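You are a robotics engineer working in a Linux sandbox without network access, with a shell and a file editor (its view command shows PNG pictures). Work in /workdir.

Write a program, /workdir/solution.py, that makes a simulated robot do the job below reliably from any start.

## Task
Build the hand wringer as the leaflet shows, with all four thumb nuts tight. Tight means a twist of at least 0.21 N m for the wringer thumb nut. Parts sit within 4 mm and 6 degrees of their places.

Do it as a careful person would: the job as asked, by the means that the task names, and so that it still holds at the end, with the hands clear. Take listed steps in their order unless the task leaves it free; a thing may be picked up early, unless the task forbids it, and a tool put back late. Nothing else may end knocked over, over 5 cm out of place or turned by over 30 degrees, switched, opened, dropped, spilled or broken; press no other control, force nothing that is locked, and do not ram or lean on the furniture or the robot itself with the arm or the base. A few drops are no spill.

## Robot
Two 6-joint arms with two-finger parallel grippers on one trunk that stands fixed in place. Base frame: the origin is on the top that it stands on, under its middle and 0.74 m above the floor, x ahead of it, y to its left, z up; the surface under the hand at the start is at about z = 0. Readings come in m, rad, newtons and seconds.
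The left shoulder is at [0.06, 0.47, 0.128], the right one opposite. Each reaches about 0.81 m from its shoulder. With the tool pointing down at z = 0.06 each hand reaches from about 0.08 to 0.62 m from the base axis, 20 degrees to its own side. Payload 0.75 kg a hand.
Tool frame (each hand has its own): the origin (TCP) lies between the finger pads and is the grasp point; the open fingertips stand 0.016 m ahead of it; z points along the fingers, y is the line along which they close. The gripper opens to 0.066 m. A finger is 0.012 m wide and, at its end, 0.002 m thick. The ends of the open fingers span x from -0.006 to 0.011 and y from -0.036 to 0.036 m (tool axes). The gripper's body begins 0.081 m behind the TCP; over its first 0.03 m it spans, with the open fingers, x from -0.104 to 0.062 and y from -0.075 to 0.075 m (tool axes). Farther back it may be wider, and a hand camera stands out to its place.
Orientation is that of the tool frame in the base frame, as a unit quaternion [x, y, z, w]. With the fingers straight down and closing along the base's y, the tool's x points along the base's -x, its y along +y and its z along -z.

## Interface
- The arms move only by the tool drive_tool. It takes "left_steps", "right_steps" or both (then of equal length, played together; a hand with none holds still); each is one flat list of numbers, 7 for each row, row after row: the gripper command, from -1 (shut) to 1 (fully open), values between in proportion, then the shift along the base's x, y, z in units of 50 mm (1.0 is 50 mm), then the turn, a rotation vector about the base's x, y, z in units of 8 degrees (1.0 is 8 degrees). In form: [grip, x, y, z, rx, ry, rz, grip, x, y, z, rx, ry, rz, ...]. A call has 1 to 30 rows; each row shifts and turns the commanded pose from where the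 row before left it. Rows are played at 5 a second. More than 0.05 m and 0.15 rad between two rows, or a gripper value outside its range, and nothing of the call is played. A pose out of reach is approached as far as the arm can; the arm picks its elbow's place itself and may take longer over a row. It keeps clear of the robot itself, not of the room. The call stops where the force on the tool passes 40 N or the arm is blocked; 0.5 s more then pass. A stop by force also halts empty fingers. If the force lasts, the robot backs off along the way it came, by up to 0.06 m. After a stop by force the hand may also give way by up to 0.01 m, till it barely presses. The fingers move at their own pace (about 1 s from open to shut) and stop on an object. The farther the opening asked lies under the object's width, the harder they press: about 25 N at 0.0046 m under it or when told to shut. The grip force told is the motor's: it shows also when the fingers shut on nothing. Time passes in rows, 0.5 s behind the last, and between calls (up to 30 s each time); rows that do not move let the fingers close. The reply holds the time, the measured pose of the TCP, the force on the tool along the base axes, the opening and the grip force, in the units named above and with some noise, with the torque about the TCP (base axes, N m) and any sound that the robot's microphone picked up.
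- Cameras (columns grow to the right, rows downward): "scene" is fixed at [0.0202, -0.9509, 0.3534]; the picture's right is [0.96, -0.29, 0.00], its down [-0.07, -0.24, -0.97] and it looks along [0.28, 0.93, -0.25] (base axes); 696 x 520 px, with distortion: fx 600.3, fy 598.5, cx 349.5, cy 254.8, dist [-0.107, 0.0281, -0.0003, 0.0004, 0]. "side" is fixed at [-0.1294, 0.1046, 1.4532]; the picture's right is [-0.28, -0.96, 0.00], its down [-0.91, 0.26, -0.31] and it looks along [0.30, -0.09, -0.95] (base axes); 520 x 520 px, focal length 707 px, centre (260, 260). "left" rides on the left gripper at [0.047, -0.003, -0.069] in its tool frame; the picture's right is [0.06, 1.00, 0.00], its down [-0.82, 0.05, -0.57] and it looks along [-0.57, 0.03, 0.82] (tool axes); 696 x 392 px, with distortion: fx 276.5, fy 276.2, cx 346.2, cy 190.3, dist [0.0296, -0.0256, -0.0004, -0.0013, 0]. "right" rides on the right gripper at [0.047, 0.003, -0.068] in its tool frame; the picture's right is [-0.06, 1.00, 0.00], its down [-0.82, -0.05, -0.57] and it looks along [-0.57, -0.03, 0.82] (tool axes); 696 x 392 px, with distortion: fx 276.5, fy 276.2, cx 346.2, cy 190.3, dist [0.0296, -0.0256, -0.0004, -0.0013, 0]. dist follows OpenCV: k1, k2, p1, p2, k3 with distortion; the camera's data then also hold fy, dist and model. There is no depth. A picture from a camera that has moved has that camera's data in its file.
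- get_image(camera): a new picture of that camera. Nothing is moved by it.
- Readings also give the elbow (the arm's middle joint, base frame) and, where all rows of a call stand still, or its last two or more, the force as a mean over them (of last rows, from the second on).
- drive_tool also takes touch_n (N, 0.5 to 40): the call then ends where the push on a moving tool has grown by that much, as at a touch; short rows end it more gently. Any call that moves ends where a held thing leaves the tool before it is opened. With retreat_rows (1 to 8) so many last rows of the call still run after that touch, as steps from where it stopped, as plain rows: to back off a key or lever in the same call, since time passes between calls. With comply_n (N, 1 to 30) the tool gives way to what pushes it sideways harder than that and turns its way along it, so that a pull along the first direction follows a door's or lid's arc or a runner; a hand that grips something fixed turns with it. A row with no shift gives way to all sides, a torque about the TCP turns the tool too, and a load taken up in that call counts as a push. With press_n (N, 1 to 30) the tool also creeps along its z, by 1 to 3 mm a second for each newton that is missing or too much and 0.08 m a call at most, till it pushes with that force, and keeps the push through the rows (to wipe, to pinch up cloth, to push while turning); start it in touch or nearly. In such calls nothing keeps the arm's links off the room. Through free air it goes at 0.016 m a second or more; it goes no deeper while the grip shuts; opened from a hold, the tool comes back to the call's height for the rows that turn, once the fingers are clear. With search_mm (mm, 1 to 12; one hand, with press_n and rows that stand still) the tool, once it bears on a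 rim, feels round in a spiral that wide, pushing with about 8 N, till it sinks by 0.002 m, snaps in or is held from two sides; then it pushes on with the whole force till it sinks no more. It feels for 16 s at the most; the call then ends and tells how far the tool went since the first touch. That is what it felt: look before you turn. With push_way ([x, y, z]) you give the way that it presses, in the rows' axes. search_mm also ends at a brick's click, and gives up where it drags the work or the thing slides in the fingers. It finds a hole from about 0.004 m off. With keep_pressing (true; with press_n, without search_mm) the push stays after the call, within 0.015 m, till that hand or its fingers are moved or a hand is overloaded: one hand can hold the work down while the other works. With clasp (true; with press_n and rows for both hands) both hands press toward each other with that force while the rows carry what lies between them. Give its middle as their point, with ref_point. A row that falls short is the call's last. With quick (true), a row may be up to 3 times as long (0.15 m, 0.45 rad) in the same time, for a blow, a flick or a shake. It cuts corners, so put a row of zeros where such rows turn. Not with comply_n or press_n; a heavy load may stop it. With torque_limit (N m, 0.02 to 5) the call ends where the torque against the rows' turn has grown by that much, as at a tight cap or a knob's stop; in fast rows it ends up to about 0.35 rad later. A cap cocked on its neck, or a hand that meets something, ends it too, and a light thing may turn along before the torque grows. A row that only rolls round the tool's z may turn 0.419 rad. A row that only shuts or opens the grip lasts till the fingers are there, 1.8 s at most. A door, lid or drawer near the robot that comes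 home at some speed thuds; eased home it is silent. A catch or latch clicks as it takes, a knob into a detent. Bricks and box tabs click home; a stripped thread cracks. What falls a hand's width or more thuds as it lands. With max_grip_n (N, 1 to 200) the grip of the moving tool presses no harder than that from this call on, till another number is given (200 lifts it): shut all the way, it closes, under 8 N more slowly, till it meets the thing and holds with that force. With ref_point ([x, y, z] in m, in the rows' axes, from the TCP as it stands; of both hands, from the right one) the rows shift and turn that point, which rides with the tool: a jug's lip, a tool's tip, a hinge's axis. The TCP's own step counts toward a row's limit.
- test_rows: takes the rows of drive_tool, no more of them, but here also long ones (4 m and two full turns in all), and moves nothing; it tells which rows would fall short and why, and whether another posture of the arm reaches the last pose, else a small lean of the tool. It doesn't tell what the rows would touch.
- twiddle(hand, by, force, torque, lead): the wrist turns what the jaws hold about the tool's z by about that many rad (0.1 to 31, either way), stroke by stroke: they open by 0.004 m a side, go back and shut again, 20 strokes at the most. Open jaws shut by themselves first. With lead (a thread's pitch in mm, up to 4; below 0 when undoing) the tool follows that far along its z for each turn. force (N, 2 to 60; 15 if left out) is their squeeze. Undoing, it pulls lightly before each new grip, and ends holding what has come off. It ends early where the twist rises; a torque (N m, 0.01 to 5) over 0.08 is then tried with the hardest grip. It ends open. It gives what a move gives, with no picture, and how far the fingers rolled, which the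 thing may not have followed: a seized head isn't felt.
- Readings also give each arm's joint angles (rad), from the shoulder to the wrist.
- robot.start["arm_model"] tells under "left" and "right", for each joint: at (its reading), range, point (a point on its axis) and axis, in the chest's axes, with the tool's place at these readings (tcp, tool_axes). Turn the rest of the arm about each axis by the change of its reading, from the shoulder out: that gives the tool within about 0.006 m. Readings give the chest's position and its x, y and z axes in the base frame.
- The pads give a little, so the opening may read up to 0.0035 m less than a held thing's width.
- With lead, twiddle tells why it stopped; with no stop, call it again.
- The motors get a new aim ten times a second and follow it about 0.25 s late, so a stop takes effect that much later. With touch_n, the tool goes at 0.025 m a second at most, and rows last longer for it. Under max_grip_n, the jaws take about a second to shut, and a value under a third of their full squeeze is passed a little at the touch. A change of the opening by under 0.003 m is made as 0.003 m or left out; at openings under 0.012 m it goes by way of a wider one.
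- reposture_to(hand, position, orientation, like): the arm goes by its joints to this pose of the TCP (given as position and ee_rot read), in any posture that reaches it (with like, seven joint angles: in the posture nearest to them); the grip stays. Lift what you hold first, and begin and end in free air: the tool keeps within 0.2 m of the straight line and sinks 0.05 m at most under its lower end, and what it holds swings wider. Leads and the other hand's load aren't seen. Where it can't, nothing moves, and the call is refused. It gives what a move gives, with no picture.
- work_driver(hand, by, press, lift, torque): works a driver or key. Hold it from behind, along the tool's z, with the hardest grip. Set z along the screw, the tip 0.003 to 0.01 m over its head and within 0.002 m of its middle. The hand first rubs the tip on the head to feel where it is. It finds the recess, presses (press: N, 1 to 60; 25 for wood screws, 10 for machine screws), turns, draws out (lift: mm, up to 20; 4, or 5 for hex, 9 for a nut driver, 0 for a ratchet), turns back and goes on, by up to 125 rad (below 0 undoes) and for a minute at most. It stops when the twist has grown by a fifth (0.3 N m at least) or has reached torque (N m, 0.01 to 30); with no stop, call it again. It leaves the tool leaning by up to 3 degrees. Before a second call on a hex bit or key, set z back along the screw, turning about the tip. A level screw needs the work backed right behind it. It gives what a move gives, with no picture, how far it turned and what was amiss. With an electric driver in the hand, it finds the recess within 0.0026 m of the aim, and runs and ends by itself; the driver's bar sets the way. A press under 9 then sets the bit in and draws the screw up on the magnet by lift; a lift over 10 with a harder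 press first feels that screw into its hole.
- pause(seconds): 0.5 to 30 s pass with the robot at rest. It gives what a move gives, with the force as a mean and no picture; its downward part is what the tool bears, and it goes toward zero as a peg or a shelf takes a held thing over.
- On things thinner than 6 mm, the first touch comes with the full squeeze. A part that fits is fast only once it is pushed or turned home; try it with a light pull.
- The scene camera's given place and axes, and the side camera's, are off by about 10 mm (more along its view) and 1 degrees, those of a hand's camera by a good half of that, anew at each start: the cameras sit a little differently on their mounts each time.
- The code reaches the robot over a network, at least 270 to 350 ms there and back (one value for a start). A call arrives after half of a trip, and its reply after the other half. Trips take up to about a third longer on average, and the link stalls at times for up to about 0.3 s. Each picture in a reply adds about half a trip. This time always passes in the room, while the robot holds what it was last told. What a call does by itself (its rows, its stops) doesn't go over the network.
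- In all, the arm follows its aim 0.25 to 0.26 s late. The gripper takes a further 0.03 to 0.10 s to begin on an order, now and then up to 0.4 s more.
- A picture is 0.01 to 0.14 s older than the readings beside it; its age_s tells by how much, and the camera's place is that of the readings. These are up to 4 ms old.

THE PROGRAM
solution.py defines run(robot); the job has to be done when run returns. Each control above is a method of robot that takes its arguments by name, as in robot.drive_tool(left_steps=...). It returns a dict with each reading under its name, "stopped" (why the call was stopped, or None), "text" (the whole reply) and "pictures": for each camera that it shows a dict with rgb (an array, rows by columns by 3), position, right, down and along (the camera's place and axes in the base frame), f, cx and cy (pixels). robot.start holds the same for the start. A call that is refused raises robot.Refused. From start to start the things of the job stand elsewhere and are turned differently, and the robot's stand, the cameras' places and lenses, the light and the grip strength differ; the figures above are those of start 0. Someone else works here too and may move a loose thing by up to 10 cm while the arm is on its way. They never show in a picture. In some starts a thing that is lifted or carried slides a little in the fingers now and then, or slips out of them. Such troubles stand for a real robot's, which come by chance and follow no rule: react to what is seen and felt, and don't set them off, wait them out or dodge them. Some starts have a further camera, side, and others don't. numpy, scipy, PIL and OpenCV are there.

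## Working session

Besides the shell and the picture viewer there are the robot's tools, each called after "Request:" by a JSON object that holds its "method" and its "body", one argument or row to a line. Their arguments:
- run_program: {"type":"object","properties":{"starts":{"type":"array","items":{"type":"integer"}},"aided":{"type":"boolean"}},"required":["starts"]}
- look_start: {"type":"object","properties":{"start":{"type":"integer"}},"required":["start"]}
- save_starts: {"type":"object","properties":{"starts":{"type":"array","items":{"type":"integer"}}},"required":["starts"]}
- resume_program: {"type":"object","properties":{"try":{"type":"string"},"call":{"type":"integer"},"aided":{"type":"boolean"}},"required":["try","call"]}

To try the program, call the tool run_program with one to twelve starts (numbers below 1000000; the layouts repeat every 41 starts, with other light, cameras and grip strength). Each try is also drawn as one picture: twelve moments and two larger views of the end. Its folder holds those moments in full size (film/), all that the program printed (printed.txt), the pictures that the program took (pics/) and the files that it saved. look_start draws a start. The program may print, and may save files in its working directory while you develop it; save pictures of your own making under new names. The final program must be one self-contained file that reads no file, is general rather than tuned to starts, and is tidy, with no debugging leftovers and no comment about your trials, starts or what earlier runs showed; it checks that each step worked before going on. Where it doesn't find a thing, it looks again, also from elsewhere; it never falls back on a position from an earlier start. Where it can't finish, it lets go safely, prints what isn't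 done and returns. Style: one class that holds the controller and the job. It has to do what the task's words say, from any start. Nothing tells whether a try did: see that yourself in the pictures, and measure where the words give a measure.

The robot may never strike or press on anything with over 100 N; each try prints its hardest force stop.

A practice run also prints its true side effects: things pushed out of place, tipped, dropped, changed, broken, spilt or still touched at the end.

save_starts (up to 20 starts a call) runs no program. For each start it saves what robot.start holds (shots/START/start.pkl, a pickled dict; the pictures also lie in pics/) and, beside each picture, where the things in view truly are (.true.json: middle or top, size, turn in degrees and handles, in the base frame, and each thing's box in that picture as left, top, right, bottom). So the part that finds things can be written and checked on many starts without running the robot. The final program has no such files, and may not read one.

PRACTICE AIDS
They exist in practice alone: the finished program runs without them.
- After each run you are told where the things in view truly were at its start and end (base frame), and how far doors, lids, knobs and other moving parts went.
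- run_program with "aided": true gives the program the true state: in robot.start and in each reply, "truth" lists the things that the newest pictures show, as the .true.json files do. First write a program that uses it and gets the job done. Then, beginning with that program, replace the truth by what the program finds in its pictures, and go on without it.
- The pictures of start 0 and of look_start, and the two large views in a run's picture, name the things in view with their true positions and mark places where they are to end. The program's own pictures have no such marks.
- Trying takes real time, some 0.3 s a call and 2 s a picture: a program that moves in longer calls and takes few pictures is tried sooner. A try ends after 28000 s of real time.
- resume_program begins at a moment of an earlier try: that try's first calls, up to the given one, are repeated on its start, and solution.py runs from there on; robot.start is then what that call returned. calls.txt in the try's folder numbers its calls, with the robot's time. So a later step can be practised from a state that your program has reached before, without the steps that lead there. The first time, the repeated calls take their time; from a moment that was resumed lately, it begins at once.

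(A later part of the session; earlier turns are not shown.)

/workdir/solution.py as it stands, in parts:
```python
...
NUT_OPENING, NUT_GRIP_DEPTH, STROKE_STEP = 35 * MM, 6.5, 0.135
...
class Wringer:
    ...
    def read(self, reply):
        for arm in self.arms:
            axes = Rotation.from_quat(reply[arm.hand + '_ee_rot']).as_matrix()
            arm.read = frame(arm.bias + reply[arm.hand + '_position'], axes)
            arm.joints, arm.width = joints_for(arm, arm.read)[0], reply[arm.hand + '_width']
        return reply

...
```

```bash
cd /workdir; cat /tmp/n1.py; cat nutx.py | head -80
```

```text
import glob,re,ast,numpy as np
for f in sorted(glob.glob('/workdir/runs/0[123]*/log.txt')):
    L=open(f).read().split('\n'); out={}; winds=[]
    for l in L:
        if l.startswith('  WIND'): winds.append(l)
        m=re.match(r'  NT (\w+) t (\d+) \[(.*?)\] (\[.*\])',l)
        if m:
            p=np.array(m[3].split(),float); T=[t for t in ast.literal_eval(m[4]) if t[0][2]>158]
            key=(int(p[0]>425),int(p[1]>0)); t=[t for t in T if np.hypot(t[0][0]-p[0],t[0][1]-p[1])<20]
            w=''.join('%s%s '%(re.search(r'lim 0(\.\d+)',x)[1],'S'+re.search(r'ang (-?\d+)',x)[1] if 'True' in x else '') for x in winds[-3:]) if m[1]!='spun' else ''
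            out.setdefault(key,[]).append('%s[%d: %s]%s'%(m[1],len(winds),w.strip(),'%d/%d'%(t[0][0][2],t[0][1]) if t else '?')); winds=[]
    for k,v in out.items(): print(f.split('/')[3].replace('_start','_'),k,' '.join(x for x in v if not x.startswith('spun')))
from dev import *
def resume(robot,run,n,call,cls):
    w,A,v=world_at(run,n); w.__class__=cls; w.robot=robot; w.calls=call; w.n=1000
    for a in w.arms:
        if a.held: a.held.part.is_fitted=True
        a.held=None
    w.read(robot.start)
    for a in w.arms: a.opening=a.width if a.width<.06 else FULL_OPENING; a.drag=np.zeros(6); a.command=w.command_for(a,a.joints); a.is_unsure=True
    return w
class NutX(Dev):
    def nt(self,arm,nut,tag):
        v=self.snap(arm); T=[t for t in v.truth or [] if NAME.get(t['name']) is NUT]
        Y_=[t for t in v.truth or [] if NAME.get(t['name']) is YOKE]
        if T:
            t=min(T,key=lambda t:np.linalg.norm(np.array(t['centre'])-nut.pose[:3,3])); self.nz=t['centre'][2]
            log('  NT',tag,'v%d'%v.n,mm(t['centre']),{k:t[k] for k in t if k not in('centre','name','box','size')},[(mm(y['centre']),y.get('turn'),y.get('tilt')) for y in Y_] or 'array([]')
    def tw(self,arm,stroke,tag):
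        a=(heading(linkage(arm,stroke[0]).tool[:3,1])-heading(arm.read[:3,1])+20)%360-20
        r=self.last; ax=getattr(self,'axis',arm.read[:3,3]); F=np.array(r[arm.hand+'_force']); T=np.array(r[arm.hand+'_torque'])+np.cross(self.tool(arm)[:3,3]-ax,F)
        self.tz=T[2]
        log('  TW',tag,'ang %.1f twist %.3f'%(a,-T[2]),np.array(r[arm.hand+'_torque']),F,'w%.1f f%.1f'%(arm.width*1e3,r[arm.hand+'_finger_force']))
    def follow(self,arm,path,trust=.5,**o):
        try: super().follow(arm,path,trust,**o)
        except Stopped:
            if 'torque_limit' in o: self.tw(arm,self.stroke,'end True')
            raise
        if 'torque_limit' in o: self.tw(arm,self.stroke,'end False')
    def reach_for(self,nut,level):
        arm,self.stroke=super().reach_for(nut,level); self.axis=nut.pose[:3,3]
        log('  stroke',len(self.stroke),'lean %.0f'%angle_between(true_tool(arm,self.stroke[0])[:3,2],-Z)); self.nt(arm,nut,'start'); return arm,self.stroke
    def probe(self,arm,stroke,nut,limit,reps=2):
        for rep in range(reps):
            self.set_opening(arm,0,max_grip_n=200); self.tw(arm,stroke,'P shut')
            path=np.concatenate([np.linspace(a,b,3)[1:] for a,b in zip(stroke,stroke[1:])])[:16]
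            try:
                for k in range(len(path)):
                    self.follow(arm,[path[k]]*3,trust=0); self.tw(arm,stroke,'P%.1f'%np.degrees((k+1)*STROKE_STEP/2))
                    if k%4==3: self.nt(arm,nut,'P')
                    if self.tz>limit: break
            except Stopped: arm.command=arm.read; self.follow(arm,[path[k]],trust=0); return
            self.nt(arm,nut,'Pend')
            if self.tz>limit: return
            self.set_opening(arm,NUT_OPENING); self.follow(arm,stroke[np.linalg.norm(stroke-arm.joints,axis=1).argmin()::-1])
    def work(self,nut,mode):
        log('NUT',mode,mm(nut.pose[:3,3]))
        arm,stroke=self.reach_for(nut,163.5)
        for k in range(round(25/(STROKE_STEP*(len(stroke)-1)))):
            if self.wind(arm,stroke,12,.2): self.unhand(arm); self.reach_for(nut,163.5)
        self.unhand(arm); arm,stroke=self.reach_for(nut,NUT_TIGHT); left=3
        for k in range(40):
            r=self.wind(arm,stroke,200,mode[0],mode[1]); self.nt(arm,nut,'T%d'%k)
            left-=self.nz<.1635
            if r: self.unhand(arm); arm,stroke=self.reach_for(nut,NUT_TIGHT)
            if r and self.nz<.1645 or left<0: break
        self.probe(arm,stroke,nut,mode[2]); self.unhand(arm); self.may_have_shifted=False
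```

```bash
cd /workdir; cat dev.py; cat build.sh; ls -la /tmp/sol_*.py; ls runs | tail -80 | tr '\n' ' '
```

```text
"""dev helpers used from a throw-away solution.py"""
import vis
from vis import *
import time,os,copy,traceback
NAME={k.name:k for k in LEAFLET_ORDER}; NAME['wringer yoke']=YOKE; NAME['wringer thumb nut']=NUT
def log(*a): print(*a,file=open('log.txt','a'))
def mm(v): return (np.asarray(v)*1e3).round(1)
def st6(a,b):
    e=step_between(a,b); return '%s %s'%(mm(e[:3]),np.degrees(e[3:]).round(1))
def loadall(f):
    f=open(f,'rb'); M=[]
    while True:
        try: M.append(pickle.load(f))
        except EOFError: return M
def mark(view,label,name,pose): pickle.dump((view.n,label,name,pose),open('fits.pkl','ab'))
_fh=vis.fit_held
def _fit_held(view,kind,tool,held,*a):
    f=_fh(view,kind,tool,held,*a); d=st6(held,aligned(kind,inverse(tool)@f.pose,held)) if gap_between(held,inverse(tool)@f.pose)[0]>5e-5 else 'same'
    log('  grip v%d%s %.2f share %.2f'%(view.n,view.arm.hand[0],f.support,f.share),d,tru(view,kind,f.pose))
    mark(view,'held %.2f'%f.support,kind.name,view.pose0@inverse(view.pose)@f.pose); return f
def tru(view,kind,P):
    T=[t for t in view.truth or [] if NAME.get(t['name']) is kind]
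    if not T: return ''
    c=carry(P,(kind.shape.low+kind.shape.high)/2); t=min(T,key=lambda t:np.linalg.norm(np.array(t['centre'])-c)); return 'T%s t%d'%(mm(np.array(t['centre'])-c),t['tilt'])
vis.fit_held=_fit_held
class Dev(Wringer):
    n=0; calls=0; mats=None
    def read(self,reply):
        self.last=reply; return super().read(reply) if 'left_position' in reply else reply
    def follow(self,arm,path,trust=.5,**o):
        un=arm.is_unsure; self.was=arm.read; self.was_cmd=arm.command
        super().follow(arm,path,trust,**o)
        e=step_between(linkage(arm,path[-1]).tool,arm.read)
        log('     %s t=%.0f #%d n%d err'%(arm.hand[0],self.last['t'],self.calls,len(path)),mm(e[:3]),mm(arm.joints-path[-1]),np.array(self.last[arm.hand+'_force']),'w%.1f'%(arm.width*1e3),'U'*un)
    def drive(self,arm,rows,**o):
        r=super().drive(arm,rows,**o); self.calls+=1
        if r.get('t',0)>self.until: raise RuntimeError('time up')
        t=r.get('text',''); extra=[l for l in t.split('\n') if l.strip() and 'joints allow a turn' not in l and 'head pan' not in l and not l.startswith(('stops so far','t:','left_','right_','chest','stopped'))]
        extra=[l for l in extra if 'stops so far' not in l]
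        if r['stopped'] or extra: log('  !! #%d'%self.calls,r['stopped'],extra)
        if r['stopped'] and 'force on the tool' in r['stopped']:
            h=arm.hand; log('  FORCE',[f.name for f in traceback.extract_stack()[-8:-1]],len(rows),o,'F',r[h+'_force'],'T',r[h+'_torque'],'w',r[h+'_width'],'f',r[h+'_finger_force'],'q',r[h+'_joint angles'],'before',st6(self.was,arm.read),'cmd',st6(self.was,self.was_cmd))
            self.snap(arm)
        return r
    def set_opening(self,arm,opening,**o):
        super().set_opening(arm,opening,**o); log('     %s open %.1f -> w%.1f f%.1f'%(arm.hand[0],opening*1e3,arm.width*1e3,self.last[arm.hand+'_finger_force']))
    def snap(self,arm):
        r=self.robot.get_image(camera=arm.hand); self.truth=r.get('truth'); pic=r['pictures'][arm.hand]
        view=make_view(pic); view.arm,view.stated,view.reading,view.width=arm,view.pose,arm.read,arm.width; self.located(view)
        self.n+=1; self.calls+=1; view.n=self.n; log('     view',self.n,'crept',mm(true_tool(arm,view.joints)[:3,3]-self.tool(arm)[:3,3])); arm.joints=view.joints; self.view=view; view.pose0=view.pose; view.truth=self.truth
        pic=dict(pic); pic['rgb']=cv2.imencode('.jpg',pic['rgb'],[1,97,cv2.IMWRITE_JPEG_SAMPLING_FACTOR,cv2.IMWRITE_JPEG_SAMPLING_FACTOR_444])[1]
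        pickle.dump(dict(pic=pic,hand=arm.hand,joints=view.joints,width=arm.width,pose=view.pose,tool=true_tool(arm,view.joints),truth=self.truth,station=self.station,mat=arm.mat,n=self.n,
              parts=[(p.kind.name,p.pose,p.is_fitted) for p in self.parts],held=arm.held and (arm.held.part.kind.name,arm.held.pose)),open('view%03d.pkl'%self.n,'wb'))
        return view
    def examine(self,view,part,reach):
        b=part.pose; ok=super().examine(view,part,reach)
        if reach or not ok or gap_between(b,part.pose)[0]>.004:
            f=rated(view,part.kind,fit_pose(view,part.shape,part.pose,firmness(.01,.01),covers_of(view,self.things(part),part.pose,radius_of(part.shape)),2))
            log('  examine v%d'%view.n,part.kind.name,ok,'%.2f'%f.rating,st6(b,part.pose)); mark(view,'exam %.2f %s'%(f.rating,ok),part.kind.name,part.pose)
        return ok
    def confirm(self,view,part):
        b=part.pose; ok=super().confirm(view,part)
        f=fit_pose(view,part.shape,part.pose,firmness(.01,.01),covers_of(view,self.things(part),part.pose,radius_of(part.shape)),2)
        log('  confirm v%d'%view.n,part.kind.name,ok,'%.2f'%f.support,st6(b,part.pose)); mark(view,'conf %.2f %s'%(f.support,ok),part.kind.name,part.pose); return ok
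    def collect(self,views,kind):
        n=len(self.parts); super().collect(views,kind)
        for p in self.parts[n:]: log(' found',p.kind.name,mm(p.pose[:3,3]),'up',p.pose[2,:3].round(2))
    def choose(self,parts,goals):
        t=time.process_time(); p=super().choose(parts,goals)
        if p.cost<np.inf: T=p.part.pose@p.grasp; log(' plan',p.part.kind.name,p.arm.hand,'cost %.2f'%p.cost,mm(p.part.pose[:3,3]),'up',p.part.pose[2,:3].round(2),'lean %.0f'%angle_between(T[:3,2],-Z),'w%.0f'%(p.width*1e3),'cpu %.1f'%(time.process_time()-t))
        return p
    def is_in_place(self,arm,part):
        ok=super().is_in_place(arm,part); v=self.view
        f=fit_pose(v,part.shape,part.pose,firmness((2,2,1.5),1),[Record(shape=STATION,pose=self.base)]+[e for e in self.fitted() if e is not part],5)
        log('  inplace v%d'%v.n,ok,'%.2f share %.2f'%(f.support,f.share),st6(part.pose,f.pose),tru(v,part.kind,part.pose)); mark(v,'inplace %.2f'%f.support,part.kind.name,v.pose0@inverse(v.pose)@f.pose)
        if not ok: log('NOTE notinplace')
        return ok
    def calibrate_hands(self): super().calibrate_hands(); log(' bias',*[mm(a.bias) for a in self.arms]); self.save('cal')
    def locate_base(self):
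        b=self.base; super().locate_base(); log('NOTE base',st6(b,self.base).replace(' ',''))
    def make_room_for(self,part): log('NOTE makeroom',part.kind.name); super().make_room_for(part)
    def places_aside(self,part): log('NOTE aside',part.kind.name.split()[0]); return super().places_aside(part)
    def take_aim(self,arm,hover):
        s=super().take_aim(arm,hover); T=self.tool_for(arm,hover)
        log('  aim v%d'%self.n,st6(hover,s@inverse(self.base)@hover),'lean %.0f'%angle_between(T[:3,2],-Z),'off',mm(self.tool(arm)[:3,3]-T[:3,3])); mark(self.view,'aim','station',s); return s
    def entry(self,f,arm,target,h,*a):
        log('  entry',st6(shifted(target,h*Z),self.tool(arm)@arm.held.pose))
        ok=f(arm,target,*a); log('  lowered',ok,st6(target,self.tool(arm)@arm.held.pose)); return ok
    provoke=False; provoked=()
    def slip_on(self,arm,target,height):
        k=sum(p.kind is BUFFER for p in self.fitted())
        if self.provoke and arm.held.part.kind is BUFFER and k not in self.provoked:
            over=shifted(target,height*Z)
            if not all(self.goes_along(arm,shifted(over,-d*MM*Z),s*MM) for d,s in ((16,7),(23,8))): return False
            self.provoked+=(k,); log('NOTE early')
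            self.bring(arm,shifted(over,3*MM*yawed(100*k+self.calls*37)@X-25*MM*Z),TOUCH_PACE,trust=0)
            self.bring(arm,shifted(over,3*MM*yawed(100*k+(self.calls-1)*37)@X-29*MM*Z),TOUCH_PACE,trust=0)
            return True
        return self.entry(super().slip_on,arm,target,height,height)
    def offset_in(self,view,part,highest=0):
        o=super().offset_in(view,part,highest)
        if highest: log('NOTE hangs',None if o is None else '%.0f'%(o[2]*1e3)); log('  HANG v%d'%view.n,None if o is None else mm(o),tru(view,part.kind,part.pose))
        return o
    def take_back(self,*a): super().take_back(*a); log('NOTE takenback')
    def has_slid_in(self,kind,place):
        ok=super().has_slid_in(kind,place); log('NOTE slidin',ok); log('  SLID v%d'%self.n,ok,tru(self.view,kind,self.base@place)); return ok
    def tip_in(self,arm,target,reach): return self.entry(super().tip_in,arm,target,arm.held.part.kind.way_in[-1][2],reach)
    def feel_about(self,arm,pose):
        b=st6(pose,self.tool(arm)@arm.held.pose); super().feel_about(arm,pose); log('  FEEL',b,'->',st6(pose,self.tool(arm)@arm.held.pose))
    def put_down(self,arm,target,way):
        log('  relay to',mm(target[:3,3]),'up',target[2,:3].round(2),'lean %.0f'%angle_between(self.tool_for(arm,target)[:3,2],-Z)); super().put_down(arm,target,way)
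    def enter(self,arm,over):
        self.pecks=self.calls; ok=super().enter(arm,over); log('  entered',bool(ok),st6(shifted(over,-(ok or 16*MM)*Z),self.tool(arm)@arm.held.pose),'calls',self.calls-self.pecks); return ok
    def wind(self,arm,stroke,torque,slowness=1):
        r=super().wind(arm,stroke,torque,slowness); a=(heading(linkage(arm,stroke[0]).tool[:3,1])-heading(arm.read[:3,1])+20)%360-20
        log('  WIND n%d lim %.2f'%(len(stroke),torque),r,'ang %.0f f%.0f'%(a,self.last[arm.hand+'_finger_force']),self.last[arm.hand+'_torque']); return r
    def nut_truth(self,tag,nut):
        log('NOTE',tag); T=[t for t in self.truth or [] if NAME.get(t['name']) in (NUT,YOKE)]
        log('  NT',tag,'t %.0f'%self.last['t'],mm(nut.pose[:3,3]),[(tuple(mm(t['centre']).round().astype(int).tolist()),t.get('yaw')) for t in T])
    def spin_down(self,nut): self.setbacks=0; self.save('spin'); super().spin_down(nut); self.nut_truth('spun',nut)
    def tighten(self,nut): self.setbacks=0; super().tighten(nut); self.nut_truth('tight' if nut.is_tight else 'snug',nut)
    setbacks=0; limit=7; until=9999
    def note(self,e):
        log(' SETBACK',e); self.setbacks+=1
        if not isinstance(e,Setback): log(traceback.format_exc())
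        if self.setbacks>=self.limit: raise RuntimeError('too many setbacks')
    def save(self,tag):
        d=dict(calls=self.calls,n=self.n,station=self.station,base=self.base,last_seen=self.last_seen,
               parts=[{**vars(p),'kind':p.kind.name,'shape':None} for p in self.parts],
               arms=[{**vars(a),'held':a.held and ([p is a.held.part for p in self.parts].index(True),a.held.pose,a.held.taken_at)} for a in self.arms])
        pickle.dump(d,open('state_%s.pkl'%tag,'wb')); log('STATE',tag,'call',self.calls,'t %.0f'%self.last.get('t',0),'cpu %.0f'%time.process_time())
    def install(self,kind,place):
        self.save('%s%d'%(kind.name.split()[0],sum(p.kind is kind and p.is_fitted for p in self.parts))); self.setbacks=0; super().install(kind,place)
def load_state(f,robot=None):
    d=pickle.load(open(f,'rb')); w=Dev.__new__(Dev); w.robot=robot; w.station=d['station']; w.base=d.get('base',w.station); w.last_seen=d['last_seen']; w.n=d['n']; w.calls=d['calls']; w.may_have_shifted=False; w.is_just_located=False; w.shunned=[]; w.misses=Counter(); w.last={}
    w.parts=[Record(**{**p,'kind':NAME[p['kind']],'shape':NAME[p['kind']].shape,'leeway':p.get('leeway',0),'is_tight':False}) for p in d['parts']]
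    w.arms=[Record(**a) for a in d['arms']]
    for a in w.arms:
        a.bias=getattr(a,'bias',np.zeros(3))
        if a.held: p=w.parts[a.held[0]]; a.held=Record(part=p,shape=p.shape,pose=a.held[1],taken_at=a.held[2])
    return w
def loadview(f):
    d=pickle.load(open(f,'rb'))
    if d['pic']['rgb'].ndim<3: d['pic']['rgb']=cv2.imdecode(d['pic']['rgb'],1)
    v=make_view(d['pic']); v.pose=d['pose']; mask_fingers(v,d['tool'],d['width']); v.__dict__.update({k:d[k] for k in d if k not in('pic',)}); v.file=f
    v.arm=Record(hand=v.hand,mat=d.get('mat')); return v
def world_at(run,n,state=None):
    """a Dev as it stood at view n"""
    run=run if 'start' in run else run.replace('_','_start')
    v=loadview(f'/workdir/runs/{run}/view{n:03d}.pkl'); w=load_state(f'/workdir/runs/{run}/state_cal.pkl')
    w.parts=[Record(kind=NAME[k],shape=NAME[k].shape,pose=P,is_fitted=f,leeway=0,is_tight=False) for k,P,f in v.parts]
    A=w.arms[v.hand=='right']; A.joints=v.joints; A.width=v.width; v.arm=A; v.stated=linkage(A,v.joints).tool@A.stated; w.located(v)
    if v.held:
        k=NAME[v.held[0]]; p=min(w.loose(k),key=lambda p:np.linalg.norm(p.pose[:3,3]-v.tool[:3,3])); A.held=Record(part=p,shape=p.shape,pose=v.held[1])
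    return w,A,v
def start_no(robot):
    """layout, and whether it is the very start that was saved"""
    import glob
    def key(s): return np.array(sorted(tuple(t['centre']) for t in s['truth'] if 'roller' in t['name'] or 'yoke' in t['name']))
    for d in glob.glob('/workdir/shots/*/start.pkl'):
        s=pickle.load(open(d,'rb'))
        if np.allclose(s['pictures']['scene']['position'],robot.start['pictures']['scene']['position'],atol=1e-5): return int(d.split('/')[-2])
    return -1
class Dropper(Dev):
    """practice only: opens the fingers in mid-carry once for each kind, to try the recovery"""
    def __init__(self,robot,kinds=LEAFLET_ORDER):
        super().__init__(robot)
        self.rng=np.random.default_rng(int(abs(robot.start['pictures']['scene']['position'][0])*1e7))
        self.due={k.name:int(self.rng.integers(len(k.places))) for k in kinds}; self.armed=False
    def pick(self,plan):
        super().pick(plan); k=plan.part.kind
        self.armed=k.name in self.due and self.due[k.name]<=sum(p.kind is k for p in self.fitted()) and self.current is k
    current=None
    def install(self,kind,place): self.current=kind; super().install(kind,place)
    def drive(self,arm,rows,**o):
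        if not (self.armed and arm.held and len(rows)>6): return super().drive(arm,rows,**o)
        self.armed=False; kind=arm.held.part.kind; del self.due[kind.name]
        n=int(self.rng.integers(2,5)); g=2*min((arm.width+0.014)/FULL_OPENING,1)-1
        steps=[float(v) for i,row in enumerate(rows[:n+2]) for v in (-1 if i<n else g,*row[:3]/0.05,*np.degrees(row[3:])/8)]
        self.robot.drive_tool(**{arm.hand+'_steps':steps}); self.calls+=1
        super().drive(arm,[np.zeros(6)]*3)
        log('NOTE DROP %s %.0f'%(kind.name.split()[0],self.tool(arm)[2,3]*1e3))
        return {'stopped':'dropped'}
#!/bin/bash
cd /workdir && cat src/[a-y]_*.py > ${1:-solution.py}
-rw-r--r-- 1 agent agent 260 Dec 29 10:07 /tmp/sol_asm.py
-rw-r--r-- 1 agent agent 203 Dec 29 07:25 /tmp/sol_dev.py
-rw-r--r-- 1 agent agent 231 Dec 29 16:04 /tmp/sol_dev2.py
-rw-r--r-- 1 agent agent 265 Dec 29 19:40 /tmp/sol_drop.py
-rw-r--r-- 1 agent agent 409 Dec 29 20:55 /tmp/sol_drop2.py
-rw-r--r-- 1 agent agent 642 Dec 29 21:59 /tmp/sol_r1.py
025_start69 025_start70 025_start71 025_start72 025_start73 025_start74 025_start75 026_start40 026_start76 026_start77 026_start78 026_start79 026_start80 026_start82 026_start83 026_start84 026_start85 026_start86 026_start87 027_start40 027_start76 027_start82 027_start83 027_start86 027_start87 027_start88 027_start89 027_start90 027_start91 027_start92 027_start93 033_start1028 033_start1030 033_start1031 033_start1034 033_start1044 033_start1049 033_start1054 033_start1066 033_start1072 033_start1096 033_start88 033_start90 034_start210 034_start211 034_start212 034_start213 034_start214 034_start215 034_start216 034_start217 034_start218 034_start219 034_start220 034_start221 035_start211 035_start212 035_start219 035_start222 035_start223 035_start224 035_start225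 035_start226 035_start227 035_start228 035_start229 035_start230 036_start223 037_start129 037_start130 037_start131 037_start132 037_start133 037_start134 037_start135 037_start136 037_start137 037_start138 037_start139 037_start140 
```

```bash
cd /workdir; python /tmp/n1.py | tail -75 | cut -c1-220; cat /tmp/sol_dev.py
```

```text
025_66 (1, 0) snug[6: .20 .20 .20S8]165/157 tight[1: .33S14]163/9
025_66 (0, 1) snug[4: .20 .20 .20S23]164/122 tight[1: .33S30]163/91
025_66 (0, 0) snug[6: .20 .20 .20S61]165/66 tight[1: .33S7]163/-80
025_67 (1, 1) snug[11: .20 .20 .20S39]165/21 tight[1: .33S16]163/-105
025_67 (0, 0) snug[6: .20 .20 .20S53]165/44 tight[1: .33S23]163/-99
025_67 (1, 0) snug[10: .20 .20 .20S15]165/-65 tight[1: .33S22]163/151
025_67 (0, 1) snug[6: .20 .20 .20S30]165/-49 tight[1: .33S7]163/165
025_68 (0, 0) snug[6: .20 .20 .20S54]165/-105 tight[1: .33S31]163/104
025_68 (0, 1) snug[6: .20 .20 .20S7]165/-48 tight[1: .33S14]163/158
025_68 (1, 1) snug[11: .20 .20 .20S46]165/-177 tight[1: .33S23]163/42
025_68 (1, 0) snug[8: .20 .20 .20S38]165/-136 tight[2: .33 .22S45]163/67
025_69 (1, 1) snug[10: .20 .20 .20S47]165/-168 tight[1: .33S22]163/45
025_69 (1, 0) snug[10: .20 .20 .20S15]165/-21 tight[1: .33S31]163/-156
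025_69 (0, 0) snug[6: .20 .20 .20S54]165/-54 tight[2: .33 .22S-0]163/166
025_69 (0, 1) snug[6: .20 .20 .20S23]165/-27 tight[2: .33 .22S-0]163/-164
025_70 (1, 1) snug[7: .20 .20 .20S53]165/141 snug[3: .33 .22 .20S37]164/129 tight[1: .33S14]163/-11
025_70 (1, 0) snug[11: .20 .20 .20S14]165/74 tight[1: .33S22]163/-123
025_70 (0, 1) snug[6: .20 .20 .20S68]165/40 tight[1: .33S14]163/-112
025_70 (0, 0) snug[6: .20 .20 .20S77]165/164 tight[1: .33S30]163/-11
025_72 (1, 1) snug[12: .20 .20 .20S7]165/74 tight[1: .33S14]163/-73
025_72 (0, 0) snug[6: .20 .20 .20S38]165/-93 tight[1: .33S15]163/124
025_72 (0, 1) snug[6: .20 .20 .20S30]165/-117 tight[1: .33S15]163/95
025_72 (1, 0) snug[11: .20 .20 .20S23]165/-173 tight[1: .33S24]163/54
025_73 (0, 1) snug[6: .20 .20 .20S54]165/-175 tight[1: .33S23]163/23
025_73 (1, 1) snug[10: .20 .20 .20S23]165/82 tight[1: .33S31]163/-58
025_73 (0, 0) snug[6: .20 .20 .20S39]165/-116 tight[1: .33S15]163/91
025_73 (1, 0) snug[10: .20 .20 .20S15]165/-61 tight[1: .33S15]163/158
025_74 (1, 0) snug[11: .20 .20 .20S15]165/-63 snug[3: .33 .22 .20S22]163/157 snug[3: .33 .22 .20S21]163/156 tight[2: .33 .22S15]163/154
025_74 (0, 0) snug[6: .20 .20 .20S46]165/-137 tight[2: .33 .22S23]163/81
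025_74 (1, 1) snug[12: .20 .20 .20S22]165/166 snug[4: .22 .20 .20S-1]163/38 tight[2: .33 .22S-0]163/32
025_74 (0, 1) snug[6: .20 .20 .20S22]165/-27 tight[2: .33 .22S30]163/-161
025_75 (1, 1) snug[14: .20 .20 .20S7]165/115 tight[2: .33 .22S7]163/-66
025_75 (1, 0) snug[12: .20 .20 .20S46]165/70 tight[2: .33 .22S14]163/-89
025_75 (0, 1) snug[6: .20 .20 .20S53]165/-79 tight[2: .33 .22S-0]163/141
025_75 (0, 0) snug[6: .20 .20 .20S37]165/-77 tight[2: .33 .22S14]163/153
027_40 (1, 1) snug[12: .20 .20 .20S38]165/-26 tight[1: .33S15]163/168
027_40 (0, 0) snug[1: .20S15]165/73 snug[7: .20 .20 .20S53]165/58 tight[2: .33 .22S-1]163/-133
027_40 (0, 1) snug[6: .20 .20 .20S15]165/-18 tight[1: .33S30]163/-156
027_40 (1, 0) snug[11: .20 .20 .20S46]165/-134 tight[1: .33S23]163/84
027_76 (1, 1) snug[5: .20 .20 .20S91]165/52 tight[2: .33 .22S6]163/-52
027_76 (0, 1) snug[7: .20 .20 .20S61]165/161 tight[2: .33 .22S6]163/9
027_76 (1, 0) snug[12: .20 .20 .20S22]165/-175 tight[1: .33S23]163/19
027_76 (0, 0) snug[5: .20 .20 .20S92]165/-111 tight[2: .33 .22S-0]163/111
027_82 (1, 1) snug[10: .20 .20 .20S31]165/-114 tight[1: .33S7]163/86
027_82 (0, 1) snug[6: .20 .20 .20S54]165/94 snug[3: .33 .22 .20S0]163/-70 tight[2: .33 .22S-0]163/-71
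027_82 (0, 0) snug[6: .20 .20 .20S37]165/-123 tight[2: .33 .22S14]163/92
027_82 (1, 0) snug[10: .20 .20 .20S46]165/-62 tight[2: .33 .22S16]163/153
027_83 (1, 1) snug[11: .20 .20 .20S46]165/120 tight[1: .33S23]163/-24
027_83 (0, 1) snug[6: .20 .20 .20S15]165/37 tight[2: .33 .22S-0]163/-100
027_83 (0, 0) snug[6: .20 .20 .20S54]165/-161 tight[2: .33 .22S-1]163/48
027_83 (1, 0) snug[11: .20 .20 .20S31]165/65 tight[2: .33 .22S-0]163/-74
027_86 (1, 1) snug[14: .20 .20 .20S15]165/92 tight[1: .33S22]163/-44
027_86 (0, 0) snug[6: .20 .20 .20S23]165/89 tight[2: .33 .22S14]163/-85
027_86 (0, 1) snug[5: .20 .20 .20S15]165/-41 tight[1: .33S16]163/-168
027_86 (1, 0) snug[6: .20 .20 .20S23]165/76 tight[2: .33 .22S6]163/-74
027_87 (1, 1) snug[10: .20 .20 .20S23]165/-96 tight[1: .33S8]163/117
027_87 (0, 0) snug[6: .20 .20 .20S46]165/74 tight[1: .33S22]163/-66
027_87 (0, 1) snug[6: .20 .20 .20S37]165/-138 tight[1: .33S38]163/73
027_87 (1, 0) snug[10: .20 .20 .20S14]165/-23 tight[1: .33S14]163/-171
027_89 (0, 1) snug[6: .20 .20 .20S31]165/5 tight[2: .33 .22S-0]163/-132
027_89 (0, 0) snug[8: .20 .20 .20S15]165/6 snug[5: .20 .20 .20S85]164/-103 tight[1: .33S31]163/-136
027_89 (1, 1) snug[3: .20 .20 .20S16]164/74 tight[1: .33S22]163/-47
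027_89 (1, 0) snug[10: .20 .20 .20S7]165/173 tight[1: .33S54]163/32
027_91 (0, 1) snug[6: .20 .20 .20S31]165/34 tight[2: .33 .22S8]163/-113
027_91 (0, 0) snug[6: .20 .20 .20S23]165/176 tight[1: .33S15]163/37
027_91 (1, 1) snug[6: .20 .20 .20S15]165/80 tight[1: .33S23]163/-59
027_91 (1, 0) snug[12: .20 .20 .20S31]165/-116 tight[1: .33S14]163/62
027_92 (0, 1) snug[6: .20 .20 .20S38]165/154 tight[2: .33 .22S15]163/0
027_92 (0, 0) snug[6: .20 .20 .20S53]165/-77 tight[1: .33S31]163/135
027_92 (1, 1) snug[10: .20 .20 .20S23]165/-127 tight[1: .33S38]163/90
027_92 (1, 0) snug[10: .20 .20 .20S44]165/-14 tight[1: .33S22]163/179
027_93 (1, 1) snug[11: .20 .20 .20S46]165/120 tight[2: .33 .22S23]163/-25
027_93 (1, 0) snug[11: .20 .20 .20S14]165/18 tight[2: .33 .22S37]163/-102
027_93 (0, 1) snug[6: .20 .20 .20S39]165/121 tight[2: .33 .22S15]163/-30
027_93 (0, 0) snug[2: .20 .20S15]165/173 snug[6: .20 .20 .20S7]164/61 tight[1: .33S15]163/34
import sys; sys.path.insert(0,'/workdir')
from dev import *
def run(robot):
    try:
        w=Dev(robot); w.until=3600
        w.build(); w.save('end')
    except Exception: log(traceback.format_exc())
```

```bash
cd /workdir; cat pl.py ps.py rp.py; ls runs/037_start129/pics | tail -12; cat runs/037_start129/pics/$(ls runs/037_start129/pics | grep json | tail -1)
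```

```text
"""pl.py 026_83 t0 t1: the pictures of an unaided run with the number of drive calls between them"""
import sys,glob,json,numpy as np
run,s=sys.argv[1].split('_'); d='/workdir/runs/%s_start%s'%(run,s); t0,t1=map(float,sys.argv[2:4])
calls=[l.split() for l in open(d+'/calls.txt') if l[0].isdigit()]
shots=[c for c in calls if c[3]=='get_image']; files=sorted((f for f in glob.glob(d+'/pics/*.png') if not f.split('/')[-1].startswith('000_')),key=lambda f:int(f.split('/')[-1].split('_')[0]))
last=0
for c,f in zip(shots,files):
    if t0<=float(c[1])<=t1:
        j=json.load(open(f[:-4]+'.json')); print('(+%d) %s t%.0f %s'%(int(c[0])-last-1,f.split('/')[-1][:-4].replace('_left','L').replace('_right','R'),float(c[1]),np.round(np.array(j['position'])*1e3).astype(int)),end=' ')
    last=int(c[0])
print('(+%d) end'%(len(calls)-last))
"""list or tile the pictures of an unaided run: ps.py 026_87 t0 t1 [scale] -> /tmp/o.png"""
import sys,glob,json,cv2,numpy as np
run,s=sys.argv[1].split('_'); d='/workdir/runs/%s_start%s'%(run,s); t0,t1=map(float,sys.argv[2:4]); sc=float(sys.argv[4]) if len(sys.argv)>4 else .45
calls=[l.split() for l in open(d+'/calls.txt') if l[0].isdigit()]
shots=[c for c in calls if c[3]=='get_image']; files=sorted((f for f in glob.glob(d+'/pics/*.png') if not f.split('/')[-1].startswith('000_')),key=lambda f:int(f.split('/')[-1].split('_')[0]))
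ims=[]
for c,f in zip(shots,files):
    if t0<=float(c[1])<=t1:
        j=json.load(open(f[:-4]+'.json')); im=cv2.resize(cv2.imread(f),None,fx=sc,fy=sc,interpolation=cv2.INTER_AREA if sc<1 else cv2.INTER_CUBIC)
        cv2.putText(im,'%s #%s t%s'%(f.split('/')[-1][:-4],c[0],c[1]),(2,12),0,.42,(0,255,255),1); ims.append(im)
        print(f.split('/')[-1][:-4],'#'+c[0],c[1],np.round(np.array(j['position'])*1e3).astype(int),end='; ')
n=max(1,int(1700//ims[0].shape[1])); ims+=[0*ims[0]]*(-len(ims)%n)
cv2.imwrite('/tmp/o.png',np.vstack([np.hstack(ims[i:i+n]) for i in range(0,len(ims),n)])); print(len(shots),len(files))
"""replay the calibration of an unaided run from its pictures"""
import sys; sys.path.insert(0,'/workdir')
from dev import *
import glob
def pics(run):
    d='/workdir/runs/'+run.replace('_','_start')
    return sorted((f for f in glob.glob(d+'/pics/*.png') if not f.split('/')[-1].startswith('000_')),key=lambda f:int(f.split('/')[-1].split('_')[0]))
def pic_view(w,f,width=FULL_OPENING):
    j=json.load(open(f[:-4]+'.json')); j['rgb']=cv2.imread(f)[...,::-1]; arm=w.arms['right' in f.split('/')[-1]]
    v=make_view(j); v.arm,v.stated,v.width=arm,v.pose,width; v.reading=v.stated@inverse(arm.stated); v.n=int(f.split('/')[-1].split('_')[0]); v.hand=arm.hand
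    return w.located(v)
class Replay(Wringer):
    def __init__(self,run):
        self.files=pics(run); self.k=0; self.seen=[]
        super().__init__(Record(start=pickle.load(open('/workdir/shots/%s/start.pkl'%run.split('_')[1],'rb'))))
    def make_way_for(self,arm): pass
    def look_at(self,arm,*a):
        v=pic_view(self,self.files[self.k]); self.k+=1; assert v.arm is arm; self.seen.append(v); return v
    def view(self,n,width=FULL_OPENING): return pic_view(self,[f for f in self.files if int(f.split('/')[-1].split('_')[0])==n][0],width)
if __name__=='__main__':
    w=Replay(sys.argv[1]); w.calibrate_hands()
    print('station',mm(w.station[:3,3]),heading(w.station[:,0]))
    for a in w.arms: print(a.hand,'mount',st6(a.stated,a.mount),'err',np.degrees(a.errors[:6]).round(1),a.errors[6:12].round(4),mm(a.errors[12:15]),np.degrees(a.errors[15:]).round(2))
    ims=[]
    for v in w.seen:
        w.located(v); f=fit_station(v,w.station); print(v.n,v.hand,'%.2f'%f.support,st6(w.station,f.pose))
        fo=np.concatenate([project(v,carry(true_tool(v.arm,v.joints),np.concatenate([np.linspace(a,b,12) for a,b in zip(o,o[1:])]))) for o in finger_outlines(v.width)])
        ims.append(draw(v,[(visible_edges(v,STATION,w.station).pixels,(0,255,0)),(fo,(0,0,255))],.8,.7))
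    ims=ims[1:]; ims+=[0*ims[0]]*(-len(ims)%3)
    cv2.imwrite('/tmp/o.png',np.vstack([np.hstack(ims[i:i+3]) for i in range(0,len(ims),3)]))
965_right.json
965_right.png
973_right.json
973_right.png
978_right.json
978_right.png
985_right.json
985_right.png
993_right.json
993_right.png
998_right.json
998_right.png
{"position": [0.3735, 0.1037, 0.2954], "right": [0.5025, -0.8636, 0.0401], "down": [-0.8381, -0.498, -0.2224], "along": [0.2121, 0.0781, -0.9742], "f": 276.5, "cx": 346.2, "cy": 190.3, "fy": 276.2, "dist": [0.0296, -0.0256, -0.0004, -0.0013, 0], "model": "radial", "age_s": 0.04}
```

```bash
cd /workdir; cmp solution.py old/solution_037.py && echo same; grep -n "STROKE_STEP\b" solution.py | head -3; grep -n "^NUT_\|^LIFT" solution.py
cat > /tmp/n2.py <<'E'
import glob,re,ast,numpy as np,sys
sys.path.insert(0,'/workdir')
from solution import STROKE_STEP
rows=[]
for f in sorted(glob.glob('/workdir/runs/02[3-9]*/log.txt')):
    L=open(f).read().split('\n'); out={}; winds=[]
    for l in L:
        if l.startswith('  WIND'): winds.append(l)
        m=re.match(r'  NT (\w+) t (\d+) \[(.*?)\] (\[.*\])',l)
        if m:
            p=np.array(m[3].split(),float); key=(int(p[0]>425),int(p[1]>0))
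            roll=sum(STROKE_STEP*(int(re.search(r' n(\d+)',w)[1])-1) for w in winds if 'False' in w)
            fs=[int(re.search(r' f(\d+)',w)[1]) for w in winds if 'True' in w]
            out.setdefault(key,[]).append((m[1],roll,fs,re.search(r' n(\d+)',winds[-1])[1] if winds else '')); winds=[]
    for k,v in out.items():
        c=np.cumsum([x[1] for x in v]); print(f.split('/')[3].replace('_start','_'),k,' '.join('%s:%.1f(n%s)'%(x[0],y,x[3]) for x,y in zip(v,c)),v[-1][2])
E
python /tmp/n2.py | tail -100 | awk '{print}' | cut -c1-140
```

```text
same
922:NUT_OPENING, NUT_GRIP_DEPTH, STROKE_STEP = 35 * MM, 6.5, 0.135
1137:        tools = nut @ frame(axes=spun(2, -STROKE_STEP * np.arange(80))) @ grasp
2269:                nut.turned += STROKE_STEP * (len(stroke) - 1)
657:NUT_LOOSE, NUT_TIGHT, NUT_ABOVE_BAR = 162.0, 154.3, 163.0
812:NUT_OVERTURNED = frame(4 * MM * Z, turn(X * np.pi))
922:NUT_OPENING, NUT_GRIP_DEPTH, STROKE_STEP = 35 * MM, 6.5, 0.135
025_64 (1, 1) spun:29.2(n19) snug:37.7(n8) tight:37.7(n8) [22]
025_64 (0, 1) spun:29.2(n28) snug:29.2(n13) snug:34.3(n13) tight:35.2(n8) [22]
025_64 (1, 0) spun:29.7(n21) snug:38.2(n8) tight:39.2(n8) [22]
025_64 (0, 0) spun:29.2(n28) snug:37.3(n13) tight:38.2(n8) [22]
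025_65 (1, 1) spun:29.2(n19) snug:38.1(n7) tight:38.1(n7) [33]
025_65 (0, 0) spun:29.2(n28) snug:37.3(n13) tight:37.3(n8) [33]
025_65 (1, 0) spun:29.2(n19) snug:37.7(n8) tight:37.7(n8) [33]
025_65 (0, 1) spun:29.2(n28) snug:37.3(n13) tight:37.3(n8) [33]
025_66 (1, 1) spun:28.4(n16) snug:37.8(n6) tight:37.8(n6) [33]
025_66 (1, 0) spun:29.2(n28) snug:37.9(n14) tight:37.9(n8) [33]
025_66 (0, 1) spun:29.2(n19) snug:35.2(n16) tight:35.2(n8) [33]
025_66 (0, 0) spun:29.2(n28) snug:37.3(n13) tight:37.3(n8) [34]
025_67 (1, 1) spun:29.2(n19) snug:37.3(n7) tight:37.3(n7) [32]
025_67 (0, 0) spun:29.2(n28) snug:37.3(n13) tight:37.3(n8) [33]
025_67 (1, 0) spun:29.2(n19) snug:37.7(n8) tight:37.7(n8) [33]
025_67 (0, 1) spun:29.2(n28) snug:37.3(n13) tight:37.3(n8) [33]
025_68 (0, 0) spun:29.2(n28) snug:37.3(n13) tight:37.3(n8) [33]
025_68 (0, 1) spun:29.2(n28) snug:37.9(n14) tight:37.9(n8) [33]
025_68 (1, 1) spun:29.2(n19) snug:37.3(n7) tight:37.3(n7) [33]
025_68 (1, 0) spun:29.2(n19) snug:35.8(n8) tight:36.7(n8) [34]
025_69 (1, 1) spun:29.2(n19) snug:37.7(n8) tight:37.7(n8) [24]
025_69 (1, 0) spun:29.7(n21) snug:38.2(n8) tight:38.2(n8) [25]
025_69 (0, 0) spun:29.2(n28) snug:37.3(n13) tight:38.2(n8) [25]
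025_69 (0, 1) spun:29.2(n28) snug:37.3(n13) tight:38.2(n8) [25]
025_70 (1, 1) spun:29.2(n19) snug:34.8(n8) snug:36.7(n8) tight:36.7(n8) [28]
025_70 (1, 0) spun:29.2(n19) snug:38.6(n8) tight:38.6(n8) [28]
025_70 (0, 1) spun:29.2(n28) snug:37.3(n13) tight:37.3(n8) [28]
025_70 (0, 0) spun:29.2(n28) snug:37.3(n13) tight:37.3(n8) [28]
025_72 (1, 1) spun:29.2(n19) snug:38.1(n7) tight:38.1(n7) [29]
025_72 (0, 0) spun:29.2(n28) snug:37.3(n13) tight:37.3(n8) [29]
025_72 (0, 1) spun:29.2(n28) snug:37.3(n13) tight:37.3(n8) [29]
025_72 (1, 0) spun:29.2(n19) snug:37.3(n7) tight:37.3(n7) [29]
025_73 (0, 1) spun:29.2(n28) snug:37.3(n13) tight:37.3(n8) [30]
025_73 (1, 1) spun:29.2(n19) snug:37.7(n8) tight:37.7(n8) [30]
025_73 (0, 0) spun:29.2(n28) snug:37.3(n13) tight:37.3(n8) [30]
025_73 (1, 0) spun:29.7(n21) snug:38.2(n8) tight:38.2(n8) [30]
025_74 (1, 0) spun:29.2(n19) snug:38.6(n8) snug:40.5(n8) snug:42.4(n8) tight:43.3(n8) [22]
025_74 (0, 0) spun:29.2(n28) snug:37.3(n13) tight:38.2(n8) [22]
025_74 (1, 1) spun:29.2(n19) snug:38.1(n7) snug:40.5(n7) tight:41.3(n7) [22]
025_74 (0, 1) spun:29.2(n28) snug:37.3(n13) tight:38.2(n8) [22]
025_75 (1, 1) spun:29.2(n19) snug:39.7(n7) tight:40.5(n7) [26]
025_75 (1, 0) spun:29.7(n21) snug:38.6(n7) tight:39.4(n7) [26]
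025_75 (0, 1) spun:29.2(n28) snug:37.3(n13) tight:38.2(n8) [26]
025_75 (0, 0) spun:29.2(n28) snug:37.3(n13) tight:38.2(n8) [26]
027_40 (1, 1) spun:29.2(n19) snug:38.1(n7) tight:38.1(n7) [28]
027_40 (0, 0) spun:29.2(n28) snug:29.2(n13) snug:37.5(n13) tight:38.5(n8) [28]
027_40 (0, 1) spun:29.2(n28) snug:37.3(n13) tight:37.3(n8) [28]
027_40 (1, 0) spun:29.2(n19) snug:37.3(n7) tight:37.3(n7) [28]
027_76 (1, 1) spun:29.2(n28) snug:35.6(n13) tight:36.6(n8) [24]
027_76 (0, 1) spun:29.2(n28) snug:38.9(n13) tight:39.8(n8) [24]
027_76 (1, 0) spun:28.4(n16) snug:37.3(n7) tight:37.3(n7) [24]
027_76 (0, 0) spun:29.2(n19) snug:36.7(n15) tight:37.7(n8) [24]
027_82 (1, 1) spun:29.2(n19) snug:37.7(n8) tight:37.7(n8) [28]
027_82 (0, 1) spun:29.2(n28) snug:37.3(n13) snug:39.2(n13) tight:40.1(n8) [28]
027_82 (0, 0) spun:29.2(n28) snug:37.3(n13) tight:38.2(n8) [28]
027_82 (1, 0) spun:29.2(n19) snug:37.7(n8) tight:38.6(n8) [28]
027_83 (1, 1) spun:29.2(n19) snug:37.3(n7) tight:37.3(n7) [24]
027_83 (0, 1) spun:29.2(n28) snug:37.3(n13) tight:38.2(n8) [24]
027_83 (0, 0) spun:29.2(n28) snug:37.3(n13) tight:38.2(n8) [24]
027_83 (1, 0) spun:29.2(n19) snug:37.3(n7) tight:38.1(n7) [24]
027_86 (1, 1) spun:28.4(n16) snug:37.1(n6) tight:37.1(n6) [33]
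027_86 (0, 0) spun:29.2(n28) snug:37.3(n13) tight:38.2(n8) [33]
027_86 (0, 1) spun:29.2(n19) snug:37.3(n16) tight:37.3(n8) [33]
027_86 (1, 0) spun:29.2(n28) snug:37.9(n14) tight:38.9(n8) [33]
027_87 (1, 1) spun:29.2(n19) snug:37.7(n8) tight:37.7(n8) [33]
027_87 (0, 0) spun:29.2(n28) snug:37.3(n13) tight:37.3(n8) [33]
027_87 (0, 1) spun:29.2(n28) snug:37.3(n13) tight:37.3(n8) [34]
027_87 (1, 0) spun:29.2(n19) snug:37.7(n8) tight:37.7(n8) [33]
027_89 (0, 1) spun:29.2(n28) snug:37.3(n13) tight:38.2(n8) [33]
027_89 (0, 0) spun:29.2(n28) snug:36.5(n13) snug:41.6(n13) tight:41.6(n8) [32]
027_89 (1, 1) spun:29.2(n19) snug:31.1(n8) tight:31.1(n8) [33]
027_89 (1, 0) spun:29.2(n19) snug:37.7(n8) tight:37.7(n8) [32]
027_91 (0, 1) spun:29.2(n28) snug:37.3(n13) tight:38.2(n8) [29]
027_91 (0, 0) spun:29.2(n19) snug:37.3(n13) tight:37.3(n8) [29]
027_91 (1, 1) spun:29.2(n28) snug:37.9(n14) tight:37.9(n8) [29]
027_91 (1, 0) spun:28.4(n16) snug:37.3(n7) tight:37.3(n7) [29]
027_92 (0, 1) spun:29.2(n28) snug:37.3(n13) tight:38.2(n8) [26]
027_92 (0, 0) spun:29.2(n28) snug:37.3(n13) tight:37.3(n8) [26]
027_92 (1, 1) spun:29.2(n19) snug:37.7(n8) tight:37.7(n8) [26]
027_92 (1, 0) spun:29.2(n19) snug:37.7(n8) tight:37.7(n8) [26]
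027_93 (1, 1) spun:29.2(n19) snug:37.3(n7) tight:38.1(n7) [25]
027_93 (1, 0) spun:29.2(n19) snug:37.3(n7) tight:38.1(n7) [26]
027_93 (0, 1) spun:29.2(n28) snug:37.3(n13) tight:38.2(n8) [25]
027_93 (0, 0) spun:29.2(n28) snug:30.8(n13) snug:37.5(n13) tight:37.5(n8) [25]
```

```bash
cd /workdir; python pl.py 037_129 3700 4800 | fold -w 220; echo; python pl.py 037_130 1200 4800 | tail -c 1500 | fold -w 220
```

```text
(+32) 1795L t3849 [354  90 284] (+32) 1829L t4007 [398 144 264] (+33) 1864R t4179 [ 398 -141  262] (+30) 1895R t4342 [ 450 -118  274] (+31) 1928L t4434 [458 125 280] (+15) 1944L t4476 [362 122 276] (+10) 1955R t4501 [ 36
2 -119  278] (+19) 1975R t4566 [ 362 -122  274] (+8) 1984R t4584 [ 381 -134  291] (+2) 1987L t4593 [361 124 277] (+12) 2001L t4629 [457 124 281] (+11) 2013L t4658 [462 121 305] (+2) 2016R t4667 [ 448 -119  276] (+10) 202
7R t4689 [ 450 -117  291] (+2) 2030L t4698 [363 122 274] (+17) 2048L t4758 [364 123 272] (+8) 2057L t4776 [353 108 288] (+2) end

(+4) 538L t1206 [378  73 386] (+1) 540L t1212 [ 125 -115  140] (+7) 549L t1229 [ 134 -140  133] (+1) 551L t1236 [438 139 297] (+5) 557L t1249 [459 118 268] (+1) 559L t1251 [457 118 268] (+2) 562L t1255 [456 118 300] (+2)
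 565R t1267 [ 302 -249  149] (+4) 570R t1276 [ 322 -277  144] (+2) 574R t1290 [398  82 303] (+6) 581R t1304 [397  81 271] (+1) 583R t1306 [397  80 271] (+2) 586R t1311 [394  78 295] (+1) 588R t1318 [ 322 -400  155] (+7) 
596R t1334 [ 306 -402  142] (+2) 599R t1346 [ 459 -100  289] (+3) 603R t1352 [ 472 -103  265] (+1) 605R t1355 [ 472 -103  261] (+2) 609R t1359 [ 471 -104  290] (+1) 611R t1368 [ 418 -321  155] (+5) 617R t1378 [ 406 -328 
 139] (+2) 620R t1388 [ 424 -117  287] (+6) 627R t1402 [ 422 -118  259] (+1) 629R t1404 [ 421 -118  259] (+2) 632R t1409 [ 422 -118  288] (+2) 635L t1419 [398 148 264] (+30) 668L t1585 [354  96 288] (+32) 703R t1755 [ 39
2 -145  287] (+31) 737R t1918 [ 397 -146  265] (+30) 769R t2086 [ 459 -134  293] (+29) 800R t2181 [ 364 -128  281] (+19) 821L t2254 [363 125 278] (+21) 843L t2330 [472 190 223] (+28) 873L t2417 [474 186 224] (+9) 883L t2
438 [448 187 246] (+1) 885L t2443 [364 128 279] (+8) 895L t2462 [353 112 292] (+2) 898R t2471 [ 365 -128  280] (+8) 907R t2488 [ 386 -145  295] (+1) 909R t2496 [ 461 -134  296] (+8) 918R t2513 [ 469 -134  308] (+2) end
```

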